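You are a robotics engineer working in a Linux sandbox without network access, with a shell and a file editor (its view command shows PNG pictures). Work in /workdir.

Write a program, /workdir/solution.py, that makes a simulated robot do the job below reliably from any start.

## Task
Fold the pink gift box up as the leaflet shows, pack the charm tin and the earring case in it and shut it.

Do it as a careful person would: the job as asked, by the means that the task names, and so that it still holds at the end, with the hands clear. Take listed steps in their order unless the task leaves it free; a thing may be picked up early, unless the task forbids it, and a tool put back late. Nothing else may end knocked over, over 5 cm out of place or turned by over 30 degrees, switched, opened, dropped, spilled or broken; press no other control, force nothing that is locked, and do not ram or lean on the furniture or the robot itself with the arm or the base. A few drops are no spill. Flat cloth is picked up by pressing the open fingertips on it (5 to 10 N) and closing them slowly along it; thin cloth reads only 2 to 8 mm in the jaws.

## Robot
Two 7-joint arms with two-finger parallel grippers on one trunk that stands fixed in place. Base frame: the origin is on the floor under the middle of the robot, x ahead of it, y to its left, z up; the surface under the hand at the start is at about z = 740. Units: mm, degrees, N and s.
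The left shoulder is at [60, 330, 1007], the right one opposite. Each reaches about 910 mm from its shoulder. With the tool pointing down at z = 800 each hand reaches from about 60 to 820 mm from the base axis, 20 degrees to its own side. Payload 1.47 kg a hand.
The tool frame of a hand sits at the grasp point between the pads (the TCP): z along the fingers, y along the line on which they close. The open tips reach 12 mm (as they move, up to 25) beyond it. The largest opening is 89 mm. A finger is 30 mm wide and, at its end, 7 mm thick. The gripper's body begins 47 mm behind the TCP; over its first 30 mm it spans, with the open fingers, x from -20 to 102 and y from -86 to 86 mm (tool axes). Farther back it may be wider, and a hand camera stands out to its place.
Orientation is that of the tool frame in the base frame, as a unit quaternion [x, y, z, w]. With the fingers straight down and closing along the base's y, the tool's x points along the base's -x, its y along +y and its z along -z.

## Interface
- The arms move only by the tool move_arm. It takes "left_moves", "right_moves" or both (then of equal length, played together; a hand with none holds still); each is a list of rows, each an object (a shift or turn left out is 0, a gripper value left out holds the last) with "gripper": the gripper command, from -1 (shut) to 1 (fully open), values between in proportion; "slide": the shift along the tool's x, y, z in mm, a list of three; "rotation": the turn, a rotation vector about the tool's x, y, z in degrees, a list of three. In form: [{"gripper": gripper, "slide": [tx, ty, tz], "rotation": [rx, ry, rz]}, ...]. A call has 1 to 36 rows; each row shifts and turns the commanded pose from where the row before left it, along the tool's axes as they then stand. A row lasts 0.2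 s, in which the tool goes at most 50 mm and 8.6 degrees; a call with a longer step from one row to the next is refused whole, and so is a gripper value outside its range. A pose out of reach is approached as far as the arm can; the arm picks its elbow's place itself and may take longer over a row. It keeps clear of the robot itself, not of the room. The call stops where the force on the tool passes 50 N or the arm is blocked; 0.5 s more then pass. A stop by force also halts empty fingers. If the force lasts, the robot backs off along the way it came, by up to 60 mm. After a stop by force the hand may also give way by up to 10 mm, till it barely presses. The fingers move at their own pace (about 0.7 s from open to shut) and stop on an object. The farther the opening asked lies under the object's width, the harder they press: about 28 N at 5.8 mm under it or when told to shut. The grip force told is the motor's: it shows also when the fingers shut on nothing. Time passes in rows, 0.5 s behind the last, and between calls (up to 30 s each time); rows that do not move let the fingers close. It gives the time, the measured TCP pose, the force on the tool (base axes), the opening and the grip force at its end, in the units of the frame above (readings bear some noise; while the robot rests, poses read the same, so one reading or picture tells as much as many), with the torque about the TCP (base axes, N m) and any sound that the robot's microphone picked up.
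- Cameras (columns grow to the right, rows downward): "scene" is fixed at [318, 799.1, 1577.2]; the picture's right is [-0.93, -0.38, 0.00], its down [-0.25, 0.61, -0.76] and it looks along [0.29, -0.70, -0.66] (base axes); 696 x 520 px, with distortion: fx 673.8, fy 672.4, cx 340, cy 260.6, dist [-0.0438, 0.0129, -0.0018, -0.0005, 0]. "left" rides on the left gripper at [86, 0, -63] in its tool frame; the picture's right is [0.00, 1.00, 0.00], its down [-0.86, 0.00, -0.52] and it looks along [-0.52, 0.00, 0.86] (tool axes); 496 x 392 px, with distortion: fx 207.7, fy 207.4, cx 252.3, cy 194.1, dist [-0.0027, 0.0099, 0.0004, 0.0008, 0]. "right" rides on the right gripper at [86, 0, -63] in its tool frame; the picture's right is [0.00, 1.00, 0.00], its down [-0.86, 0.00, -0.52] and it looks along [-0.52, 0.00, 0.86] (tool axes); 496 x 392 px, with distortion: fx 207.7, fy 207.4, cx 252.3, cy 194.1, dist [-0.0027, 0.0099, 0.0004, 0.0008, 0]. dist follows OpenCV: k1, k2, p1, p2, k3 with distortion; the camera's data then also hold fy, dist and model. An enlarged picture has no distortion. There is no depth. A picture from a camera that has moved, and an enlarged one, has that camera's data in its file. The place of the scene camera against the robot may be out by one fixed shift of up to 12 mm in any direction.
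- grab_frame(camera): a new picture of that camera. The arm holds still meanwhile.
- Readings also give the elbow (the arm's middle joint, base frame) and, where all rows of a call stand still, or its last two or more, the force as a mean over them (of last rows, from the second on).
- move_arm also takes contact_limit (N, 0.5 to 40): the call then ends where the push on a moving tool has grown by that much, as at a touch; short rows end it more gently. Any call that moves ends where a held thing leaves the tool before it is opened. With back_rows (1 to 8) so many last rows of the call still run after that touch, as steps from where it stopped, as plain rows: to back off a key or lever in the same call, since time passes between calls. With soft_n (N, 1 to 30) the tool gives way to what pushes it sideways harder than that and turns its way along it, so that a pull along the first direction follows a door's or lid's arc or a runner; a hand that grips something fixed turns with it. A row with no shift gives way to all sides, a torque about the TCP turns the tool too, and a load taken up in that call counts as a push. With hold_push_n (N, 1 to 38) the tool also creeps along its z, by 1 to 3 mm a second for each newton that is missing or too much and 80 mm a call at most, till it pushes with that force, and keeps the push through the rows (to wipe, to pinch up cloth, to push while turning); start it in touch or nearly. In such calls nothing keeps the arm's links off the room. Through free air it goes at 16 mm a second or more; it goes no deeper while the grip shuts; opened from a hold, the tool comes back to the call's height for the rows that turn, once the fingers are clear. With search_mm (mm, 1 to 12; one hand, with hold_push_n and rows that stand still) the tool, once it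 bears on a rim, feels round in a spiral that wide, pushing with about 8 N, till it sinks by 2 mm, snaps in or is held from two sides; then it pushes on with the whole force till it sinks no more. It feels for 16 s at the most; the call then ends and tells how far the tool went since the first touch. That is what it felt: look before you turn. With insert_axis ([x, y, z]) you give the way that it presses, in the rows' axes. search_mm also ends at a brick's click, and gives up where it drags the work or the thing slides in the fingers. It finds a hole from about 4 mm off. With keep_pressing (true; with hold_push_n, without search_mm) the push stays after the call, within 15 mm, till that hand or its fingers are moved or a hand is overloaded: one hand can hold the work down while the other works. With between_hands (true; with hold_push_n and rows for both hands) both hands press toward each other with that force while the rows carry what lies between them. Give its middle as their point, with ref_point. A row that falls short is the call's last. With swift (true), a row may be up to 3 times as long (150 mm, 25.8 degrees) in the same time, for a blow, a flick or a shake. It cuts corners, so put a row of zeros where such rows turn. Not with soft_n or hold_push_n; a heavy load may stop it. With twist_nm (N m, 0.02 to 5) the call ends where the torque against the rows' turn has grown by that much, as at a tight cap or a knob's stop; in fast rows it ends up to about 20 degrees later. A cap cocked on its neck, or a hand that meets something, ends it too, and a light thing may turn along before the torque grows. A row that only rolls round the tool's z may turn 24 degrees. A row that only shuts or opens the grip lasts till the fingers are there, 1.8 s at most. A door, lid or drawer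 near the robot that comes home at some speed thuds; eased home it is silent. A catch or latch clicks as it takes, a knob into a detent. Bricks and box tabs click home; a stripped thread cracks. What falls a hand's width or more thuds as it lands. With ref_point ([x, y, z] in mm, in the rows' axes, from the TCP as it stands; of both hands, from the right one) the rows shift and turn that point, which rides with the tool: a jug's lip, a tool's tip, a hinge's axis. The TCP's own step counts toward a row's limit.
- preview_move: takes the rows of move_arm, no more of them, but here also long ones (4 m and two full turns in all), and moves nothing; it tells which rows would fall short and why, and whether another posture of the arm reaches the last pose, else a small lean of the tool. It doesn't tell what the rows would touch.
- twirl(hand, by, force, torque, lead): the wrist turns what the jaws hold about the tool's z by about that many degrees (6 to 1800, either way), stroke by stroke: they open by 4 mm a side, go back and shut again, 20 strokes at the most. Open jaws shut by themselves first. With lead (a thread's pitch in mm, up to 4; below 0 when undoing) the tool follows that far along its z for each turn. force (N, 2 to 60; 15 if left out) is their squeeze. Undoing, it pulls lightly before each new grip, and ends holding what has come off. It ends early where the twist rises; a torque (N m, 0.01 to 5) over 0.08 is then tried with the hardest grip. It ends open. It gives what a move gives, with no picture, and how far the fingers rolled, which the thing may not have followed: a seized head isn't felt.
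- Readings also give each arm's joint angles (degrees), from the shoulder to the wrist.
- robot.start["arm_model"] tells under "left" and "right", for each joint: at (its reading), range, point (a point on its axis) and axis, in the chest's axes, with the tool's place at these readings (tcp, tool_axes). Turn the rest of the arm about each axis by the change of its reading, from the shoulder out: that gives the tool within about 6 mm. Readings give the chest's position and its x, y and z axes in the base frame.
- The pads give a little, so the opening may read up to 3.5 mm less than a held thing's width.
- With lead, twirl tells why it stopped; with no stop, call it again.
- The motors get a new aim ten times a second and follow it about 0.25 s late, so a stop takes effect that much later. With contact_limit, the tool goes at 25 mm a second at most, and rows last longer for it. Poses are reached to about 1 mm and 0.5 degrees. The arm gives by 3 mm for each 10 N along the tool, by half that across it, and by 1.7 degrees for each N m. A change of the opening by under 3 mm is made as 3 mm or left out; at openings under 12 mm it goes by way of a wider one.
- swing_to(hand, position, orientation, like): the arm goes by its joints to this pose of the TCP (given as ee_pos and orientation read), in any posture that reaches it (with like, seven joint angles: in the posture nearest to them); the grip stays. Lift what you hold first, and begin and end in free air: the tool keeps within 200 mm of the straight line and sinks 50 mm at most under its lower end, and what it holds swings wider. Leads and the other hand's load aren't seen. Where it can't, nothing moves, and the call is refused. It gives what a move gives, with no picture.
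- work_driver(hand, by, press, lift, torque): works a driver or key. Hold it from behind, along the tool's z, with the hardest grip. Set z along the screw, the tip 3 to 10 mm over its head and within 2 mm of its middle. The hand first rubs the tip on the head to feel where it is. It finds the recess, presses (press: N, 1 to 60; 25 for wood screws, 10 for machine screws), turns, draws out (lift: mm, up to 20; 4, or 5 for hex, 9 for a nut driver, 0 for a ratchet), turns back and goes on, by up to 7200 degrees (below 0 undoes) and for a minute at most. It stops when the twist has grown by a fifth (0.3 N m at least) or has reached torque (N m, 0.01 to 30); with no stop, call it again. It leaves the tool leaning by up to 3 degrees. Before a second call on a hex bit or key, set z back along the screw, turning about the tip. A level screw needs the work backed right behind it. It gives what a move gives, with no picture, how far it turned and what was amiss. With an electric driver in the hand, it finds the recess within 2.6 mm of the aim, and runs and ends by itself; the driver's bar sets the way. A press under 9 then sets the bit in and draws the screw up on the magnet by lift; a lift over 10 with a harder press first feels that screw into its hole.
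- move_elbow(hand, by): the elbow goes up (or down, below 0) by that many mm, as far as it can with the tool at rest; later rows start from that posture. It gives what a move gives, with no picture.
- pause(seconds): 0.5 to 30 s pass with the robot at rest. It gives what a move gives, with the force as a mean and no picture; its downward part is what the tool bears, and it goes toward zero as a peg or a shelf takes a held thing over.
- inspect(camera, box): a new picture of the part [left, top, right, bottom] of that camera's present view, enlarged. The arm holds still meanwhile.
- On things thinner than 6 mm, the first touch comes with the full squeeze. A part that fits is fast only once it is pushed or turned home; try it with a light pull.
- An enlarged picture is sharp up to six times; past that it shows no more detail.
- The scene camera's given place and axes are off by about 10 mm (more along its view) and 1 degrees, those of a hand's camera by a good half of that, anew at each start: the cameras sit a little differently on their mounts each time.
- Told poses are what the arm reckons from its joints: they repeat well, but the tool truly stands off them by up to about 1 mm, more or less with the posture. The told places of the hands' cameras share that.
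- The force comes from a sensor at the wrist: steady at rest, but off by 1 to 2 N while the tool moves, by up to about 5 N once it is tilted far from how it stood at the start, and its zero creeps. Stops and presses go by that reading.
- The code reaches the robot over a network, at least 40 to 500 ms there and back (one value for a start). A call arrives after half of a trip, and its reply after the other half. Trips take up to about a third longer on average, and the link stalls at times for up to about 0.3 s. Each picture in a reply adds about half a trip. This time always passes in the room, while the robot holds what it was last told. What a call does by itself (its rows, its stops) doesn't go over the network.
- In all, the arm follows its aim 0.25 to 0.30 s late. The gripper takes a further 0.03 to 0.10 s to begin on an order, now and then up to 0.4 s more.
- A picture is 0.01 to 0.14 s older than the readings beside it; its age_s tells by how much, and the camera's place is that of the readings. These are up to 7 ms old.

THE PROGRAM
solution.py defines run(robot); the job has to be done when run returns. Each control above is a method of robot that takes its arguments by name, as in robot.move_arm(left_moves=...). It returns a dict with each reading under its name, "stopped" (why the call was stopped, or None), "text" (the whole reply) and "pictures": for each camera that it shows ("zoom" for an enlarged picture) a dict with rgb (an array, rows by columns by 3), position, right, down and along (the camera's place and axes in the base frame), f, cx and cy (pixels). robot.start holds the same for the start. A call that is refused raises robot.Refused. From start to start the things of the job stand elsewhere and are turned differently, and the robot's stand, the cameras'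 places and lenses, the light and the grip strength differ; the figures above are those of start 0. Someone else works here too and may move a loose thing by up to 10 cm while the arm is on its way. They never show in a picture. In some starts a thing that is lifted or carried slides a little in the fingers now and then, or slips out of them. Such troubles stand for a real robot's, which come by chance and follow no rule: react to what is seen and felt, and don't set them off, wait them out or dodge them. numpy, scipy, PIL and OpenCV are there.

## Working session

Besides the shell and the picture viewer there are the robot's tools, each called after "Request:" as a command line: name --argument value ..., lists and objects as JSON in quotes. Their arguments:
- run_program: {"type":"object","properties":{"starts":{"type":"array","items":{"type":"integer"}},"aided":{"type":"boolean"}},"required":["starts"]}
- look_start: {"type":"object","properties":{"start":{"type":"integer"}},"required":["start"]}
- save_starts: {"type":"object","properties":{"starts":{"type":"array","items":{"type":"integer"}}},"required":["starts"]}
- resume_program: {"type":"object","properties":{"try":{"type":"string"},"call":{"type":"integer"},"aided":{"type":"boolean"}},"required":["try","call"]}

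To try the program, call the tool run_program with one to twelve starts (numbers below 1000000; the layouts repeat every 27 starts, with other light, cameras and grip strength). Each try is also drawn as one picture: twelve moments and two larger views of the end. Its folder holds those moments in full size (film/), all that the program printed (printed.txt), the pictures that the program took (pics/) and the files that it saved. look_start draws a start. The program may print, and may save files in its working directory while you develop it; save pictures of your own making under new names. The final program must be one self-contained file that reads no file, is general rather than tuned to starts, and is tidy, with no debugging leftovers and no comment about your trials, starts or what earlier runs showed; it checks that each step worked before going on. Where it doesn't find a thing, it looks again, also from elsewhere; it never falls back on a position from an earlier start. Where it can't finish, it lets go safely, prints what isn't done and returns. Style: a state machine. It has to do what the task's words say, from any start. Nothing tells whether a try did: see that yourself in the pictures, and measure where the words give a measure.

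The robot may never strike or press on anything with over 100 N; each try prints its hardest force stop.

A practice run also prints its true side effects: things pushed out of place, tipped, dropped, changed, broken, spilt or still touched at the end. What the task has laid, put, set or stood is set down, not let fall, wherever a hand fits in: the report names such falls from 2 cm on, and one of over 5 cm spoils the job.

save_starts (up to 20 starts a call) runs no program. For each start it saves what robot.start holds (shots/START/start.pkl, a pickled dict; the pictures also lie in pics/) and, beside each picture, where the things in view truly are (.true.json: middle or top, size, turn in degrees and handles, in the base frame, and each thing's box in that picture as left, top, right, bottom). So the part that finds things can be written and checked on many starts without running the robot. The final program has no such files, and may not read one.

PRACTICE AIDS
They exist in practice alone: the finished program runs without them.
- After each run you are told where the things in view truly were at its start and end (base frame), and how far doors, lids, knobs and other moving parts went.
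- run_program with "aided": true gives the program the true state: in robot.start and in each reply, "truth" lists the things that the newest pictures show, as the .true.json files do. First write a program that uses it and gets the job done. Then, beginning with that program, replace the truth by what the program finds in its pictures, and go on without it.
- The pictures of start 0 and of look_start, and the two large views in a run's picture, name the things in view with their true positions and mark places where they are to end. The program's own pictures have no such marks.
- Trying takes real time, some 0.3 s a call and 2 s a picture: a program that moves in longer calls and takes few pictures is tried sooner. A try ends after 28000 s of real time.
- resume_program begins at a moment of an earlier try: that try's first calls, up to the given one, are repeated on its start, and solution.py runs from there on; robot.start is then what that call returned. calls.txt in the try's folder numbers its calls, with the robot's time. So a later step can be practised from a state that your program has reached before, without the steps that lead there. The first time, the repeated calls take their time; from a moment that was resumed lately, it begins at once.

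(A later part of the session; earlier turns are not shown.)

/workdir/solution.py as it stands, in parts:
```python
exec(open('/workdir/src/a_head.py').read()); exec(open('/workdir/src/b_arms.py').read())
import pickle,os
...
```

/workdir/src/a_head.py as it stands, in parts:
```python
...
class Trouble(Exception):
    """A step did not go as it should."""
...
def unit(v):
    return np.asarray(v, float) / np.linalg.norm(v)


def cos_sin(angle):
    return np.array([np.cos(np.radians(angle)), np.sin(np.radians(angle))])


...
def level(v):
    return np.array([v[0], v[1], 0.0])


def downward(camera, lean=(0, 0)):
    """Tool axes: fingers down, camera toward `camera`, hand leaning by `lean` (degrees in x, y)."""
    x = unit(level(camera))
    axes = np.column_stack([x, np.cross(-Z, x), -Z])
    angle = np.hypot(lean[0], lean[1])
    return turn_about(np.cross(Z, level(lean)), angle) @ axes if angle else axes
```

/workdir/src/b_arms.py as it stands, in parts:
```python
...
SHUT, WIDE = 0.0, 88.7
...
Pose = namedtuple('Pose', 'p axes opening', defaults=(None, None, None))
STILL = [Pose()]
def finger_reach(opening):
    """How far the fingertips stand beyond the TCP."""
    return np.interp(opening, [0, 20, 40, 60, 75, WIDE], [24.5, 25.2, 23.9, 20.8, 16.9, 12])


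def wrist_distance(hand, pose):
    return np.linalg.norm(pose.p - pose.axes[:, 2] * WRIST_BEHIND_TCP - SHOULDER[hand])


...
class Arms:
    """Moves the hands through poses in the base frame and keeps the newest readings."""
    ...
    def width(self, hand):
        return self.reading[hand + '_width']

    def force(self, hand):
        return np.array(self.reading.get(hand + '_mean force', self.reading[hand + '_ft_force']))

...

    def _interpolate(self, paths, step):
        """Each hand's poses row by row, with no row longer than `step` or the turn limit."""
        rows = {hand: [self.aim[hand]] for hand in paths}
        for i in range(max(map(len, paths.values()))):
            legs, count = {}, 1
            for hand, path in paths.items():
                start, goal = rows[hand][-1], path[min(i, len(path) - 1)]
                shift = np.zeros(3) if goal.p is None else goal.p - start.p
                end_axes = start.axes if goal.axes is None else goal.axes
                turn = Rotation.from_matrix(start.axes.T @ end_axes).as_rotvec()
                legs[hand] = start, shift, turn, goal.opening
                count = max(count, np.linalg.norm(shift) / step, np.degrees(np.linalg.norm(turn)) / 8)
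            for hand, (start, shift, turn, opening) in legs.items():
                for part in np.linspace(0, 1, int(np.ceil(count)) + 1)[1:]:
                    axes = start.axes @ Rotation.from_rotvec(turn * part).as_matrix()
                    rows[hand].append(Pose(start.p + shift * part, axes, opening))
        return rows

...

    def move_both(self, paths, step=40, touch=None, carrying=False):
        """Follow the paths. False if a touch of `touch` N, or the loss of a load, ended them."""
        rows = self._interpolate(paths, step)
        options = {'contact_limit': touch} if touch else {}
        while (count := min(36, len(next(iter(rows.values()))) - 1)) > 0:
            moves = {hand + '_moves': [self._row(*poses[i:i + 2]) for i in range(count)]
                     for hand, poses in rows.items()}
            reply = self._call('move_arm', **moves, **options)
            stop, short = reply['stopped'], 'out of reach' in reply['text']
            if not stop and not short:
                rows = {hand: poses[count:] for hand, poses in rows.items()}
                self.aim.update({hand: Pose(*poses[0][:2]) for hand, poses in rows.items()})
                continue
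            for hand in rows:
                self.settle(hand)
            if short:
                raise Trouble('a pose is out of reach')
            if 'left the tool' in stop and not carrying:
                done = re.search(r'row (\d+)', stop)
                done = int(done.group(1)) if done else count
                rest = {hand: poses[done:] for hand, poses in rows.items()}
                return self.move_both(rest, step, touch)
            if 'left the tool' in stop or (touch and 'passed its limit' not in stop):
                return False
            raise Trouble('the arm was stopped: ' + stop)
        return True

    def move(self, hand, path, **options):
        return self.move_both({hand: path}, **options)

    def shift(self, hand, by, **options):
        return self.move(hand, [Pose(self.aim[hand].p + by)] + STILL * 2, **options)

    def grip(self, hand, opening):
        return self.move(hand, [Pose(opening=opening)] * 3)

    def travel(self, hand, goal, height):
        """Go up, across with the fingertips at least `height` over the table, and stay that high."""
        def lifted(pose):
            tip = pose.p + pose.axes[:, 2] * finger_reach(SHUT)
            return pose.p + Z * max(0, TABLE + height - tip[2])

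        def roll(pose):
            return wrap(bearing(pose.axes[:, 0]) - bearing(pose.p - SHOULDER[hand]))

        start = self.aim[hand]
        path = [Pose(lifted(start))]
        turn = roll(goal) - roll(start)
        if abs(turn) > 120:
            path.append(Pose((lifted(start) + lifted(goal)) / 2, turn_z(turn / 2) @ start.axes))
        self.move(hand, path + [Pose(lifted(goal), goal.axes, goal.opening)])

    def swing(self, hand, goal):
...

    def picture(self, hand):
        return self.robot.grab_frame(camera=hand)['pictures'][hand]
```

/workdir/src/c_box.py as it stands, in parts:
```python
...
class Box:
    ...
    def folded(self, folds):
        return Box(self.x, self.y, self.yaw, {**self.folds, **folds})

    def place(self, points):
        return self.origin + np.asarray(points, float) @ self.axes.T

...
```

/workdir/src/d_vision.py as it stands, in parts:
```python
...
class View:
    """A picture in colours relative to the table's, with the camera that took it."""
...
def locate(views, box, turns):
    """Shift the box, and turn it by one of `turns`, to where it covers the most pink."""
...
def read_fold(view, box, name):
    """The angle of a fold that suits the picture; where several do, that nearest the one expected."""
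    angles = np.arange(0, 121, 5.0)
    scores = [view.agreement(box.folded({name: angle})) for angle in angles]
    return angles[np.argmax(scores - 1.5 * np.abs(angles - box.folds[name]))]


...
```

```bash
cd /workdir; for r in 015 016 018 019; do echo "## $r"; cat runs/${r}_start21/printed.txt | cut -c1-190 | grep -v "^ *stop" | tail -32; done; sed -n 1,3p runs/019_start21/calls.txt | cut -c1-200;  cat runs/034_start21/solution.py
```

```text
## 015
4 press r[-0.8 31.3 2.6] F[ 4.2 -4.4 15.2] oF[-0.1 -0.1 -0.1] box(-1,1,1) y-97 
5 slid r[-2.2 35.9 0.7] F[-1.1 4.3 9.7] oF[ 0.1 -0.  0. ] box(-9,16,1) y-91 
9 hold l[-33.7 -0.2  6.1] F[ 2. -0.9 16.6] oF[ 0.2 0.2 -0.3] box(0,0,1) y-91 
11 edge r[137.  -0.3 -0.2] F[8.4 0.1 2.1] oF[ 0.6 -1.3 17.1] box(-1,-0,1) y-91 
12 lifted r[118.6 -0.4 37.3] F[ 9.6 -2.3 4.9] oF[-1.4 -0.5 17.3] box(-2,-0,1) y-91 RS=48
15 swept r[66.6 -0. 31. ] F[ 3.2 -0.6 0.5] oF[-2.1 -0.4 17.8] box(-3,-0,1) y-90 RS=134
16 free r[136.  -0.7 31. ] F[ 0.1 0.1 -0.5] oF[-2.2 -0.6 17.6] box(-3,-0,1) y-90 RS=68
19 hold r[38.2 0.1 6.3] F[-0.2 -1.7 18.6] oF[ 0.3 -0.1 0.1] box(0,0,1) y-90 RS=68
21 edge l[-138.1  0.5  -0.3] F[-10.9 -2.  5.6] oF[ 0.7 -1.5 18.6] box(0,1,1) y-90 RS=68
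22 lifted l[-118.2  -0.1  37.7] F[-10.6 -2.5  7.3] oF[ 2.4 -1.7 19.1] box(2,1,1) y-90 LS=50 RS=68
25 swept l[-66.5  0.3 31.7] F[-4.3 0.1 1.4] oF[ 2.3 -1.7 19.4] box(2,1,1) y-90 LBE=-1 LFE=-1 LS=135 RS=68
26 free l[-133.9  -0.6  30.7] F[ 0.1 -0.1 -0.1] oF[ 2.5 -1.9 19.9] box(2,1,1) y-90 LBE=-1 LFE=-1 LS=69 RS=68
28 ear l[-50.7 -34.5 14.7] F[ 0.3 -0.5 0.3] oF[ 2.2 -1.4 19.2] box(2,1,1) y-90 LBE=-1 LFE=151 LS=61 RS=68
30 free l[ -69.8 -108.  85.6] F[0.2 0.1 0.2] oF[ 2.1 -1.2 19.1] box(2,1,1) y-90 LBE=-1 LFE=78 LS=54 RS=68
32 ear l[-51.  33.9 15. ] F[ 0.4 0.3 -0.2] oF[ 2.2 -1.4 19.2] box(2,1,1) y-90 LBE=154 LFE=78 LS=62 RS=68
34 free l[-70.1 107.1 85.8] F[-0.2 -0.1 0.1] oF[ 2. -1.2 19.4] box(2,1,1) y-90 LBE=80 LFE=78 LS=55 RS=68
38 hold l[-46.1  0.3  6.2] F[-0.4 -0.2 11.1] oF[ 0.3 -0.1 -0.6] box(0,0,1) y-90 LBE=80 LFE=78 LS=55 RS=68
40 ear r[ 52.7 -34.7 14.4] F[-0.4 -0.3 -0.6] oF[-0.2 -0.4 11. ] box(0,0,1) y-90 LBE=80 LFE=78 LS=55 RFE=153 RS=60
42 free r[ 70.9 -107.9  85.7] F[ 0.2 -0.3 -0.6] oF[-0.6 -0.3 11.3] box(0,0,1) y-90 LBE=80 LFE=78 LS=55 RFE=79 RS=54
44 ear r[52.4 33.5 14. ] F[-0.7 -0.5 -0.4] oF[-0.4 -0.2 11.1] box(0,0,1) y-90 LBE=80 LFE=78 LS=55 RBE=154 RFE=79 RS=61
46 free r[ 71.5 106.9 85.7] F[ 0.2 -0.  0. ] oF[-0.3 0.2 10.6] box(0,0,1) y-90 LBE=80 LFE=78 LS=55 RBE=79 RFE=79 RS=54
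47 end box(-0,-1,2) y-90 LBE=80 LFE=78 LS=55 RBE=79 RFE=79 RS=54
## 016
1 sides r[98.6 -0.1 28.7] F[ 0.8 -0.2 -0.3] oF[-0.5 -0.3 0.1] box(0,0,2) y-90 LBE=80 LFE=78 LS=90 RBE=79 RFE=79 RS=89
2 free box(-1,0,2) y-90 LBE=80 LFE=78 LS=70 RBE=79 RFE=79 RS=69
4 hold l[-48.1 19.8  5.9] F[ 1.1 -2.2 17.6] oF[ 0.4 -0.1 -0.4] box(0,0,1) y-90 LBE=80 LFE=78 LS=70 RBE=79 RFE=79 RS=69
5 under r[ 14.1 -175.6 -35.3] F[ 0.4 -0.7 -0.4] oF[ 1.1 -2. 17.8] box(0,0,1) y-90 LBE=80 LFE=78 LS=70 RBE=79 RFE=79 RS=69
6 55 r[ 14.5 -125.3  68.3] F[ 0.5 -0.7 -1.9] oF[ 1. -0.5 16.8] box(1,-0,1) y-90 FW=52 IW=7 LBE=80 LFE=78 LS=70 RBE=79 RFE=79 RS=69 WT=8
7 90 r[ 14.4 -69.6 86. ] F[ 0.9 -1.6 -0.3] oF[ 1.2 -0.6 16.9] box(1,-0,1) y-90 FW=89 IW=6 LBE=80 LFE=89 LS=68 RBE=79 RFE=89 RS=67 WT=6
8 open r[ 14.4 -93.1 74.9] F[-0.3 -1.3 0.4] oF[ 1.2 -0.4 16.7] box(0,0,1) y-90 FW=90 IW=4 LBE=80 LFE=92 LS=68 RBE=79 RFE=92 RS=67 WT=5
9 top r[ 13.1 -64.5 71.7] F[ 1.1 -3.2 5.1] oF[ 1.4 0.4 16.7] box(0,0,1) y-90 FW=98 IW=10 LBE=80 LFE=112 LS=66 RBE=79 RFE=111 RS=66 WT=13
10 top r[ 12.6 -50.5 48.2] F[ 0.3 -4.8 6.5] oF[ 1.5 1. 16.3] box(0,0,1) y-90 FW=99 IW=10 LBE=80 LFE=113 LS=65 RBE=79 RFE=113 RS=65 WT=12
11 in r[ 11. -51.3 41.6] F[ 5.6 -16.2 23.2] oF[-0.3 5.3 15. ] box(-1,3,1) y-88 FW=89 IW=15 LBE=79 LFE=99 LS=65 RBE=79 RFE=99 RS=64 WT=30
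12 in r[ 10.7 -56.4 35.2] F[ 6.2 -17.9 24.9] oF[-1.5 5.4 14.6] box(-2,5,1) y-88 FW=80 IW=16 LBE=79 LFE=98 LS=66 RBE=79 RFE=98 RS=65 WT=52
13 in r[ 10.3 -61.  32.6] F[ 5.5 -12.6 26.1] oF[-1.8 4.9 14.7] box(-2,5,1) y-87 FW=76 IW=21 LBE=79 LFE=98 LS=68 RBE=79 RFE=99 RS=66 WT=58
14 shut r[ 10.4 -61.4 32.5] F[ 3.9 -9.2 23. ] oF[-2.  4.4 15. ] box(-2,5,1) y-87 FW=75 IW=22 LBE=79 LFE=98 LS=68 RBE=79 RFE=99 RS=67 WT=58
44.7
16 free r[ 14.9 -63.4 81.3] F[ 0.5 -0.8 0.5] oF[0.2 0.1 1.6] box(-2,6,1) y-87 FW=82 IW=10 LBE=79 LFE=91 LS=68 RBE=79 RFE=91 RS=67 WT=40
17 end box(-2,10,1) y-86 FW=81 IW=10 LBE=79 LFE=90 LS=68 RBE=79 RFE=90 RS=67 WT=40
## 018
2 90 r[ 14.1 -69.7 85.1] F[ 0.9 -1.3 -0.3] oF[ 1.1 -0.5 16.7] box(0,0,1) y-90 FW=89 IW=6 LBE=80 LFE=89 LS=68 RBE=79 RFE=89 RS=67 WT=6
3 back r[ 14.6 -156.2  33.4] F[ 0.1 -0. -0.3] oF[ 0.9 -0.5 16.8] box(0,0,1) y-90 FW=42 IW=1 LBE=80 LFE=78 LS=68 RBE=79 RFE=79 RS=67 WT=1
4 over l[-1.9 69.5 55.2] F[0.1 1. 4.6] oF[ 0.2 0.2 -0.4] box(-0,-1,1) y-90 FW=42 IW=1 LBE=77 LFE=78 LS=74 RBE=77 RFE=79 RS=73 WT=1
5 clamp 90.7 l[-1.7 69. 48.9] F[0. 0.8 4.4] oF[ 0.2 0.1 -0.4] box(-0,-1,1) y-90 FW=42 IW=1 LBE=78 LFE=78 LS=80 RBE=77 RFE=79 RS=79 WT=1
6 clamp 81.9 l[-1.7 68.9 46.5] F[-0.1 0.8 3.9] oF[ 0.2 0.1 -0.4] box(-0,-1,1) y-90 FW=39 IW=1 LBE=78 LFE=80 LS=85 RBE=77 RFE=79 RS=84 WT=1
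7 clamp 73.6 l[-1.8 68.2 43.7] F[-0.1 0.5 4. ] oF[ 0.3 0.1 -0.4] box(-0,-1,1) y-90 FW=38 IW=1 LBE=79 LFE=84 LS=89 RBE=78 RFE=83 RS=88 WT=1
8 clamp 65.5 l[-2.1 68.4 41.1] F[-0.2 0.1 4.4] oF[ 0.3 0.1 -0.4] box(-0,-1,2) y-90 FW=38 IW=1 LBE=79 LFE=88 LS=92 RBE=78 RFE=88 RS=91 WT=1
9 clamp 60.1 l[-2.7 68.9 38.3] F[-0.4 0.5 5.7] oF[ 0.3 0.1 -0.4] box(-0,-1,1) y-90 FW=38 IW=1 LBE=80 LFE=85 LS=89 RBE=79 RFE=82 RS=87 WT=1
10 clamp 60.1 l[-2.3 69.2 35. ] F[-0.7 0.7 6.8] oF[ 0.3 0.1 -0.4] box(-0,-1,2) y-90 FW=38 IW=1 LBE=80 LFE=88 LS=92 RBE=78 RFE=86 RS=90 WT=1
11 clamp 60.8 l[-2.3 69.6 33.8] F[-1.9 0.2 9.8] oF[ 0.3 0.1 -0.4] box(-0,-1,2) y-90 FW=38 IW=1 LBE=80 LFE=88 LS=92 RBE=78 RFE=88 RS=91 WT=1
## 019
1 90 r[ 15.2 -68.8 84.6] F[-0.5 -0.9 -0.5] oF[-1.9 1.7 9. ] box(0,0,4) y-90 BW=2 FW=90 IW=3 LBE=80 LFE=90 LS=92 RBE=78 RFE=90 RS=92 WT=4
2 top r[ 15.4 -46.3 83.1] F[ 0.8 -5.1 1.6] oF[-0.8 2.8 7.6] box(0,0,7) y-90 BW=5 FW=91 IW=12 LBE=81 LFE=90 LS=91 RBE=80 RFE=90 RS=91 WT=30
3 top r[ 14.9 -33.7 73.2] F[ 0.4 -3.1 2. ] oF[-1.4 -0.2 8.4] box(1,-0,4) y-90 BW=2 FW=90 IW=10 LBE=81 LFE=90 LS=92 RBE=80 RFE=90 RS=92 WT=53
4 open r[ 15.1 -56.6 62.4] F[ 0.1 -0.1 1.9] oF[-0.8 0.2 8. ] box(1,-0,1) y-90 FW=90 IW=10 LBE=80 LFE=90 LS=92 RBE=79 RFE=90 RS=92 WT=52
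6 flat r[ 15.1 -49.6 45.9] F[ 0.4 -1.7 3.6] oF[-0.6 0.3 7.8] box(1,-0,1) y-90 FW=90 IW=20 LBE=80 LFE=90 LS=92 RBE=79 RFE=90 RS=92 WT=69
8 in 40.3 r[ 14.9 -47.9 33.5] F[ 0.6 -0.6 3.9] oF[-0.7 0.4 8.2] box(1,-0,1) y-90 FW=90 IW=47 LBE=80 LFE=90 LS=92 RBE=79 RFE=90 RS=92 WT=71
10 in 27.6 r[ 15.3 -53.4 23. ] F[0.7 1.6 1.5] oF[-0.4 0.6 7.9] box(0,2,1) y-90 FW=87 IW=80 LBE=82 LFE=90 LS=91 RBE=80 RFE=90 RS=91 WT=70
12 in 12.7 r[ 15.2 -59.9 19. ] F[0.2 1. 2.7] oF[-0.  0.5 4.8] box(0,2,1) y-90 FW=89 IW=104 LBE=81 LFE=90 LS=90 RBE=79 RFE=90 RS=90 WT=71
14 shut 9.1 r[ 15.1 -62.3 18.9] F[0.2 2.6 1.4] oF[-0.  0.3 5.1] box(0,1,1) y-90 FW=90 IW=111 LBE=80 LFE=90 LS=90 RBE=78 RFE=90 RS=90 WT=69
16 open r[ 15.6 -62.8 18.3] F[0.6 1.9 0.7] oF[0. 0.3 5. ] box(0,1,1) y-90 FW=89 IW=98 LBE=80 LFE=90 LS=90 RBE=78 RFE=90 RS=90 WT=65
17 free r[ 15.4 -63.1 100. ] F[ 0.6 0.2 -0.2] oF[0. 1.6 4.8] box(-0,-21,8) y-90 BW=6 FW=51 IW=59 LBE=60 LFE=86 LS=88 RBE=57 RFE=86 RS=88 WT=40
1 4.1 s swing_to
2 8.0 s swing_to
3 10.5 s move_arm
import sys; sys.path.insert(0,'/workdir')
from steps import *
def run(robot):
    j=Job(robot); j.only='BW LID LLW RLW LF'; b=j.b; ims=[]
    j.go('right',[j.rise('right',110),j.P((0,-70,110),ori(X-Y)),j.P((0,-70,110),ori(-Y))])
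    j.corner_hold('right',lean=25)
    for g in(1,-1): j.ear('left',1,top=179,z=22,g=g,e0=65,dx=0)
    j.back2(f0=66)
    j.lid3(); j.lid5()
    j.go('left',[j.P((0,250,200),ori(X))])
    for _ in range(3): b.take(robot.pause(seconds=30)); j.say('end'); print([b.truth[k]['now'] for k in ('back wall','lid','lid flap')])
    ims.append(b.zoom('scene',(280,170,440,290))['rgb'])
    sheet(ims,'s1.jpg',1)
```

```bash
cd /workdir; cat > src/e_bench.py <<'E'
# ------------------------------------------------------------------------- looking and holding

CAMERA_IN_TOOL = np.array([86.0, 0.0, -63.0])
EASY_REACH = 620.0
TIP_HALF_WIDTH, TIP_THICKNESS, TIP_ROUNDING = 16.0, 6.25, 4.0
OVER_WALLS, OVER_LID = 90.0, 235.0
REST = {hand: Pose(np.array([430.0, 0.0, 1040.0]) + OUTWARD[hand] * 380, downward(X), SHUT) for hand in HANDS}


def camera_pose(hand, eye, camera=X, lean=18):
    """The pose that has the hand's camera at `eye`; the hand leans back as far as its reach needs."""
    back = unit(level(SHOULDER[hand] - eye))
    for more in range(0, 30, 3):
        axes = downward(camera, -X * lean + back * more)
        pose = Pose(eye - axes @ CAMERA_IN_TOOL, axes, SHUT)
        if wrist_distance(hand, pose) < EASY_REACH:
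            break
    return pose


def on_surface(point, axes):
    """The pose of shut fingers whose lowest corner touches a level surface at `point`."""
    up = np.abs(axes[2])
    sag = up @ [TIP_HALF_WIDTH - TIP_ROUNDING, TIP_THICKNESS, -TIP_ROUNDING] + TIP_ROUNDING
    return Pose(point + Z * sag - axes[:, 2] * finger_reach(SHUT), axes, SHUT)


class Bench:
    """What is known of the things on the table, and the ways to look at them and hold them."""

    def __init__(self, robot):
        self.robot = robot
        self.arms = Arms(robot)
        self.mounts = {camera: np.zeros(6) for camera in HANDS + ('scene',)}
        self.box = None
        self.held = None
        self.headroom = OVER_WALLS

    def view(self, camera):
        return View(camera, self.robot.grab_frame(camera=camera)['pictures'][camera], self.mounts[camera])

    def go(self, hand, pose):
        """Go over everything that stands on the table, and then down to the pose."""
        if self.held and self.held[0] == hand:
            self.held = None
        if np.linalg.norm(self.arms.aim[hand].p - pose.p) > 1 or not np.allclose(self.arms.aim[hand].axes, pose.axes):
            self.arms.travel(hand, pose, self.headroom, down=True)

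    def beside(self, hand, y=30):
        """The pose from which a hand sees the box without being in the other's way."""
        return camera_pose(hand, self.box.place((0, y, 300)) + X * 50 + OUTWARD[hand] * 125)

    def loose_folds(self):
        return [name for name, angle in self.box.folds.items() if abs(angle) > 3]

    def look(self, hand, y=30, read=()):
        """Find the box anew from beside it, and with it the folds named in `read`."""
        self.go(hand, self.beside(hand, y))
        view = self.view(hand)
        for search in (False, True):
            box = locate([view], self.box, np.arange(-45, 46, 5)) if search else self.box
            box, share = fit([view], box)
            for name in read:
                box = box.folded({name: read_fold(view, box, name)})
            box, share = fit([view], box, list({*self.loose_folds(), *read}))
            if share > 0.7:
                self.box = box
                return view
        raise Trouble('the box is not to be seen as it should be')

    def press(self, poses, force):
        """Come down on the poses, one for each hand, and press there with `force`."""
        arms = self.arms
        for hand, pose in poses.items():
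            self.go(hand, pose._replace(p=pose.p + Z * max(45, 70 + TABLE - pose.p[2])))
        if not arms.move_both({hand: [Pose(pose.p + Z * 5)] + STILL * 2 for hand, pose in poses.items()}, touch=6):
            raise Trouble('a hand met something on its way down')
        unloaded = {hand: arms.force(hand)[2] for hand in poses}
        aims, missing = {hand: pose.p for hand, pose in poses.items()}, dict.fromkeys(poses, force * 0.85)
        for _ in range(5):
            for hand in poses:
                # A pressed arm gives away from its shoulder, which would drag the card along.
                inward = unit(level(SHOULDER[hand] - aims[hand]))
                aims[hand] = aims[hand] + (0.37 * inward - 0.75 * Z) * missing[hand]
            arms.move_both({hand: [Pose(aim)] + STILL * 2 for hand, aim in aims.items()}, step=3)
            missing = {hand: force - arms.force(hand)[2] + unloaded[hand] for hand in poses}
            if max(missing.values()) < 0.12 * force:
                return
        raise Trouble('nothing bears the hand where the card should be')

    def hold(self, hand, point, camera, lean, force=25, y=30):
        """Hold the box down at a point with one hand and look at it with the other."""
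        if self.held != (hand, point):
            self.go(OTHER[hand], self.beside(OTHER[hand], y))
            self.press({hand: on_surface(self.box.place(point), self.box.axes @ downward(camera, lean))}, force)
            self.held = hand, point
            self.look(OTHER[hand], y)

    def hold_flat(self, hand, y=0):
        """Hold the middle strip of the blank from the hand's own side."""
        side = SIDE[hand]
        self.hold(hand, (side * 35, y, CARD), X * side, (side * 15, 0), y=max(y - 40, 30))


E
python3 - <<'E'
s=open('/workdir/src/b_arms.py').read()
s=s.replace('''    def travel(self, hand, goal, height):
        """Go up, across with the fingertips at least `height` over the table, and stay that high."""''','''    def travel(self, hand, goal, height, down=False):
        """Go up, across with the fingertips at least `height` over the table, and down if asked."""''')
s=s.replace('''        self.move(hand, path + [Pose(lifted(goal), goal.axes, goal.opening)])
''','''        path.append(goal._replace(p=lifted(goal)))
        self.move(hand, path + ([goal] if down else []) + STILL)
''')
a=s.index("\n    def picture(self")
s=s[:a]+"\n\n"
open('/workdir/src/b_arms.py','w').write(s)
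E
cat > src/f_fold.py <<'E'
# ----------------------------------------------------------------------------------- folding

FRONT, BACK = -1, 1


def outer_face(folds, lengths):
    """The end of a chain of panels hinged to the base, on its outer face, and that face's normal.

    Like all sections here it is given as (distance from the base's middle, height)."""
    point, heading = np.array([HALF_DEPTH, CARD / 2]), 0
    for fold, length in zip(folds, lengths):
        heading += fold
        point = point + length * cos_sin(heading)
    normal = cos_sin(heading - 90)
    return point + normal * CARD / 2, normal


def finger_axes(lean):
    """In a section, for a hand that leans outward: the way to the inner finger's back, and up it."""
    return np.array([cos_sin(180 - lean), cos_sin(90 - lean)])


def pad_under(point, lean, up):
    """Where the inner pad's tip is when `point` lies on that finger's back, `up` from its tip."""
    return point - (13.3, up) @ finger_axes(lean)


def pad_against(point, normal, lean):
    """Where the inner pad's tip is when that finger's foremost corner pushes on a face."""
    corners = np.array([(0, 0), (TIP_THICKNESS, 0), (13.3, 8.5)]) @ finger_axes(lean)
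    height = corners @ normal
    weights = np.exp((height.min() - height) / 1.5)
    touch = weights @ corners / weights.sum()
    return point - touch - normal * (height.min() - touch @ normal)


class Folder(Bench):
    """The hand movements that fold the card. It springs back by half, so each fold is overbent."""

    def lift_edge(self, hand, hinge, outward, length):
        """Press a fingertip against the edge of a panel that lies flat and raise it by friction."""
        arms, box = self.arms, self.box
        along = np.cross(outward, Z)
        axes = downward(along * np.sign((box.axes @ along)[0]))

        def at(angle, radius, height):
            c, s = cos_sin(angle)
            return box.pose(hinge + outward * (radius * c + TIP_THICKNESS) + Z * (radius * s + height), axes)

        self.go(hand, at(0, length + 5, 30))
        arms.move(hand, [at(0, length + 5, 6)] + STILL * 2, step=12)
        unloaded = arms.force(hand)
        for height in np.arange(-1.5, -7, -1.5):
            arms.move(hand, [at(0, length + 5, height)] + STILL * 2, step=4)
            if (arms.force(hand) - unloaded)[2] > 1:
                break
        for _ in range(3):
            arc = [at(angle, length - 7, height + 1) for angle in range(5, 56, 5)]
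            arms.move(hand, [at(0, radius, height) for radius in (length + 5, length, length - 7)] + arc + STILL * 2,
                      step=8)
            raised = (arms.force(hand) - unloaded) @ box.axes @ outward > 2.5
            arms.move(hand, [at(55, length + 12, 0)])
            if raised:
                return
            arms.move(hand, [at(20, length + 14, 0), at(0, length + 10, 4)])
        raise Trouble("a panel's edge would not lift")

    def sweep(self, hand, hinge, outward, length, top, back):
        """Push a raised panel over to `top` degrees with the fingers' narrow side and ease it back."""
        def at(angle, gap=0):
            c, s = cos_sin(angle)
            if angle <= 90:
                reach, height = length * c + CARD / 2 * s + 3 + gap, length * s - CARD / 2 * c - 8
            else:
                reach, height = (length - 8) * c + (CARD / 2 + 3) * s, (length - 8) * s - (CARD / 2 + 3) * c
            tip = hinge + outward * (reach + TIP_HALF_WIDTH - TIP_ROUNDING) + Z * (max(height + CARD / 2, 6) - 4)
            return self.box.pose(tip, downward(outward))

        start = at(15, 8)
        self.arms.move(hand, [start._replace(p=start.p + Z * 40), start]
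                       + [at(angle) for angle in np.linspace(15, top, int((top - 15) / 7) + 1)] + STILL)
        self.arms.move(hand, [at(angle) for angle in np.linspace(top, back, 6)] + [at(back, 8)])

    def sweep_ear(self, hand, side, end, camera, start, top, height, hinge_x):
        """Push an ear round its upright hinge from `start` to `top` degrees and ease it back."""
        def at(angle, gap=0):
            c, s = cos_sin(angle)
            along, normal = np.array([-side * s, end * c, 0]), np.array([side * c, end * s, 0])
            corner = np.array([side * TIP_HALF_WIDTH * np.clip(4 * c, -1, 1), end * 10 * np.clip(4 * s, 0, 1), 0])
            hinge = np.array([side * hinge_x, end * EAR_HINGE, height])
            return self.box.pose(hinge + along * 42 + normal * (CARD / 2 + gap) + corner, downward(camera))

        gaps = (6,) if start else (42, 28, 14)
        self.go(hand, at(start, gaps[0]))
        self.arms.move(hand, [at(start, gap) for gap in gaps]
                       + [at(angle) for angle in np.linspace(start, top, 20)] + STILL)
        self.arms.move(hand, [at(angle) for angle in np.linspace(top, 60, 8)] + [at(60, 14)])

    def stand_sides(self):
        """Push both sides upright at once; folding the ears leaves them leaning outward."""
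        def at(hand, x):
            return self.box.pose((SIDE[hand] * x, 0, 28), downward(X * SIDE[hand]))

        for hand in HANDS:
            self.go(hand, at(hand, 145))
        upright = HALF_WIDTH + CARD / 2 + TIP_HALF_WIDTH
        self.arms.move_both({hand: [at(hand, upright)] + STILL + [at(hand, 135)] for hand in HANDS}, step=15)

    def astride(self, end, x, pad, lean, opening=SHUT):
        """The pose of a hand that leans over the front or back wall, its inner pad's tip at `pad`."""
        if opening is None:  # the outer finger stays on the wall
            opening = (HALF_DEPTH + 1.5 - pad[0]) / cos_sin(lean)[0]
        reach, height = pad - finger_axes(lean)[0] * opening / 2
        return self.box.pose((x, end * reach, height), downward(X, (0, end * lean)), opening)

    def on_inner_wall(self, folds, opening=SHUT, lean=25):
        pad = pad_against(*outer_face(folds, (WALL, WALL_TOP, 35)), lean)
        return self.astride(FRONT, 15, pad, lean, opening)

    def crease_front_wall(self):
        """Reach under the front end, which overhangs the table, and push it up and ease it back."""
        def under(angle, up, gap=(0, 0)):
            edge, _ = outer_face((angle, angle / 12, angle / 12), (WALL, WALL_TOP, INNER_WALL))
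            return self.astride(FRONT, 15, pad_under(edge, 25, up) + gap, 25)

        self.go(RIGHT, under(0, 27, (25, 40)))
        if not self.arms.move(RIGHT, [under(0, 33, (25, 0)), under(0, 33)], touch=8):
            raise Trouble('the front end does not overhang the table')
        self.arms.move(RIGHT, [under(angle, 27 - angle / 11) for angle in range(0, 56, 5)]
                       + [self.on_inner_wall((angle, 5, 5)) for angle in range(60, 91, 5)] + STILL)
        self.arms.move(RIGHT, [self.on_inner_wall((angle, 0, 0)) for angle in range(80, 29, -10)])

    def bear_on_back_ears(self):
        """Press the back ears down with the open left hand: that holds the box with its sides upright."""
        def at(height, opening):
            return self.box.pose((0, 71, height), downward(Y, (0, 12)), opening)

        self.go(LEFT, at(OVER_WALLS, WIDE))
        steps = (59, WIDE), (56, 80), (53, 72), (50, 64), (47, 58), (43, 58), (40, 58)
        self.arms.move(LEFT, [at(64, WIDE)] + [at(*step) for step in steps for _ in range(4)], step=10)

    def roll_inner_wall(self):
        """Stand the front wall up, roll its top over the ears, and pinch the inner wall against it."""
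        arms = self.arms
        arms.move(RIGHT, [self.on_inner_wall((angle, 5, 5)) for angle in range(40, 91, 10)] + STILL * 3
                  + [self.on_inner_wall((90, angle, 8)) for angle in range(15, 56, 10)] + STILL * 3
                  + [self.on_inner_wall((90, 55, 8), opening) for opening in np.linspace(4, 52, 9)] + STILL * 3
                  + [self.on_inner_wall((90, angle, 10), 52) for angle in (60, 70, 80)] + STILL)
        arms.move(RIGHT, [self.on_inner_wall((90, 90, angle), None, 25 * max(0, 1 - angle / 70))
                          for angle in (10, 20, 30, 40, 50, 60, 68, 76, 83) for _ in range(3)])
        arms.move(RIGHT, [self.astride(FRONT, 15, np.array([58.4, 18]), 0, 9.4)._replace(opening=7)] * 5)

    def press_tabs_home(self):
        """Press on the wall top with the left hand until both tabs have clicked into their slots."""
        arms, before = self.arms, self.arms.clicks
        axes = downward(-X, (-22, 0))
        arms.travel(LEFT, self.box.pose((-70, 50, 100), axes), 100)
        arms.move(LEFT, [self.box.pose((-50, -61, 90), axes), self.box.pose((-50, -61, 65), axes)] + STILL * 2)
        unloaded = arms.force(LEFT)[2]
        for _ in range(12):
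            arms.shift(LEFT, -3 * Z)
            if arms.clicks - before >= 2 or arms.force(LEFT)[2] - unloaded > 36:
                break
        arms.move(LEFT, [self.box.pose((-50, -61, 100), axes)])
        return arms.clicks - before

    def hold_front_wall(self):
        c, s = cos_sin(25)
        self.hold(RIGHT, (0, -HALF_DEPTH - 6 * c, 48.9 - 6 * s), -Y, (0, -25), force=22, y=90)

    def carry_by_front_wall(self, goal):
        def at(box, height, opening):
            return box.pose((25, -63.2, height), downward(X), 9)._replace(opening=opening)

        self.go(RIGHT, at(self.box, 70, 35))
        if not self.arms.move(RIGHT, [at(self.box, 25, 35)], touch=6):
            raise Trouble('the fingers missed the front wall')
        self.arms.grip(RIGHT, SHUT)
        if self.arms.width(RIGHT) < 5:
            raise Trouble('the fingers missed the front wall')
        self.arms.move(RIGHT, [at(goal, 26, SHUT)] + STILL, step=15, turn=5)
        self.box = goal
        self.arms.grip(RIGHT, 35)

    def lift_lid_by_flap(self):
        """Pinch the tuck flap and lift the lid by it, so that a finger can get under the lid."""
        def at(wall, lid, flap, opening=SHUT, reach=18):
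            point, normal = outer_face((wall, lid, flap), (WALL, LID, reach))
            y, z = point - normal * CARD / 2
            return self.box.pose((0, y, z), downward(X, (0, 90 - wall - lid - flap)), opening)

        arms, flap = self.arms, self.box.folds['flap'] + 6
        self.go(LEFT, at(0, 0, flap, 40, 90))
        arms.move(LEFT, [at(0, 0, flap, 40), at(0, 0, flap, 20), at(0, 0, flap)] + STILL * 3, step=20)
        steps = (4, 2, 2), (10, 4, 4), (18, 6, 6), (28, 8, 8), (38, 8, 9), (50, 10, 10), (50, 10, 10), (38, 6, 9), (28, 4, 8)
        arms.move(LEFT, [at(wall, lid, flap - less) for wall, lid, less in steps] + [at(20, 2, flap - 7)] + STILL)
        arms.move(LEFT, [at(20, 2, flap - 7, 40)] * 3 + [at(20, 2, flap - 7, 40, 75)])

    def on_lid(self, wall, lid, reach, opening=SHUT, lean=42, gap=0):
        point, normal = outer_face((wall, lid), (WALL, reach))
        return self.astride(BACK, 0, pad_against(point + normal * gap, normal, lean), lean, opening)

    def crease_back_wall(self):
        """Get a finger under the lid's end, push the back wall upright, and ease it back."""
        def under(wall, lid, up, gap=(0, 0)):
            edge, _ = outer_face((wall, lid), (WALL, LID))
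            return self.astride(BACK, 0, pad_under(edge, 42, up) + gap, 42)

        arms = self.arms
        arms.move(LEFT, [Pose(arms.aim[LEFT].p + self.box.axes @ Y * 90), under(12, 0, 26, (50, 60)),
                         under(12, 0, 26, (25, 0)), under(12, 0, 26)])
        arms.move(LEFT, [under(*step) for step in ((16, 2, 26), (22, 4, 25), (30, 6, 24), (38, 7, 22))] + STILL
                  + [self.on_lid(wall, 10, 108) for wall in (44, 52, 60, 68, 76, 84, 90)] + STILL)
        arms.move(LEFT, [self.on_lid(wall, 0, 108) for wall in range(85, 39, -9)] + [self.on_lid(40, 0, 108, gap=25)])

    def narrow_side_against(self, point, normal):
        """The pose of the right hand, in front of the box, with its narrow side touching a face."""
        inward, up = finger_axes(25) * (-1, 1)
        y, z = point + TIP_ROUNDING * (normal - up) - (TIP_HALF_WIDTH - TIP_ROUNDING) * inward
        return self.box.pose((0, y, z), downward(-Y, (0, -25)))

    def lower_lid(self):
        """Stand the back wall up with the left hand, and bend the lid down from astride that wall."""
        wall = self.box.folds['back wall']
        self.go(LEFT, self.on_lid(wall - 8, 0, 108, gap=25))
        self.arms.move(LEFT, [self.on_lid(angle, 8, 108) for angle in np.linspace(wall - 12, 90, 9)] + STILL
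                       + [self.on_lid(90, *step) for step in ((17, 100), (22, 88), (28, 76), (36, 66), (45, 58))] + STILL)
        self.arms.move(LEFT, [self.on_lid(90, 45, 58, opening) for opening in np.linspace(4, 64, 10)] + STILL * 3
                       + [self.on_lid(90, 52, 58, 70), self.on_lid(90, 58, 58, 73), self.on_lid(90, 58, 58, None)]
                       + STILL * 2)

    def tuck_flap(self):
        """Bend the flap in behind the front wall with the right hand while the left shuts the lid."""
        def on_flap(lid, flap, reach, gap=0):
            point, normal = outer_face((90, lid, flap), (WALL, LID, reach))
            return self.narrow_side_against(point + normal * gap, normal)

        def in_front(y, z):
            return self.narrow_side_against(np.array([y, z]), np.array([-1, 0]))

        def on_lid(lid, lean=42):
            return self.on_lid(90, lid, 58, None, lean)

        arms, self.held = self.arms, None
        arms.move(RIGHT, [in_front(-68, 56), in_front(-68, 64), in_front(-92, 70), in_front(-96, 105),
                          on_flap(57, 57, 30, 14)] + STILL, step=12)
        steps = (57, 57, 30), (60, 70, 30), (62, 85, 30), (64, 98, 28), (66, 110, 26)
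        arms.move_both({LEFT: [on_lid(lid) for lid in (59, 62, 64, 66, 68)] + STILL,
                        RIGHT: [on_flap(*step) for step in steps] + STILL})
        arms.move_both({LEFT: [on_lid(72, 38), on_lid(77, 34)] + STILL,
                        RIGHT: [on_flap(70, 110, 22), on_flap(75, 107, 17)] + STILL})
        arms.move(RIGHT, [in_front(-70, 68), in_front(-85, 75)])
        arms.move(LEFT, [on_lid(*step) for step in ((82, 28), (88, 22), (93, 17)) for _ in range(4)])
        away = self.box.axes @ Y
        arms.move(LEFT, [Pose(arms.aim[LEFT].p + away * 4 + Z * 10), Pose(arms.aim[LEFT].p + away * 6 + Z * 60)])


E
python3 - <<'E'
s=open('/workdir/src/b_arms.py').read()
s=s.replace("def _interpolate(self, paths, step):","def _interpolate(self, paths, step, turn_step):").replace('no row longer than `step` or the turn limit','no row longer than `step` and `turn_step`')
s=s.replace("np.degrees(np.linalg.norm(turn)) / 8)","np.degrees(np.linalg.norm(turn)) / turn_step)")
s=s.replace("def move_both(self, paths, step=40, touch=None, carrying=False):","def move_both(self, paths, step=40, turn=8, touch=None, carrying=False):")
s=s.replace("self._interpolate(paths, step)","self._interpolate(paths, step, turn)").replace("self.move_both(rest, step, touch)","self.move_both(rest, step, turn, touch)")
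open('/workdir/src/b_arms.py','w').write(s)
E
```

```text
(no output)
```

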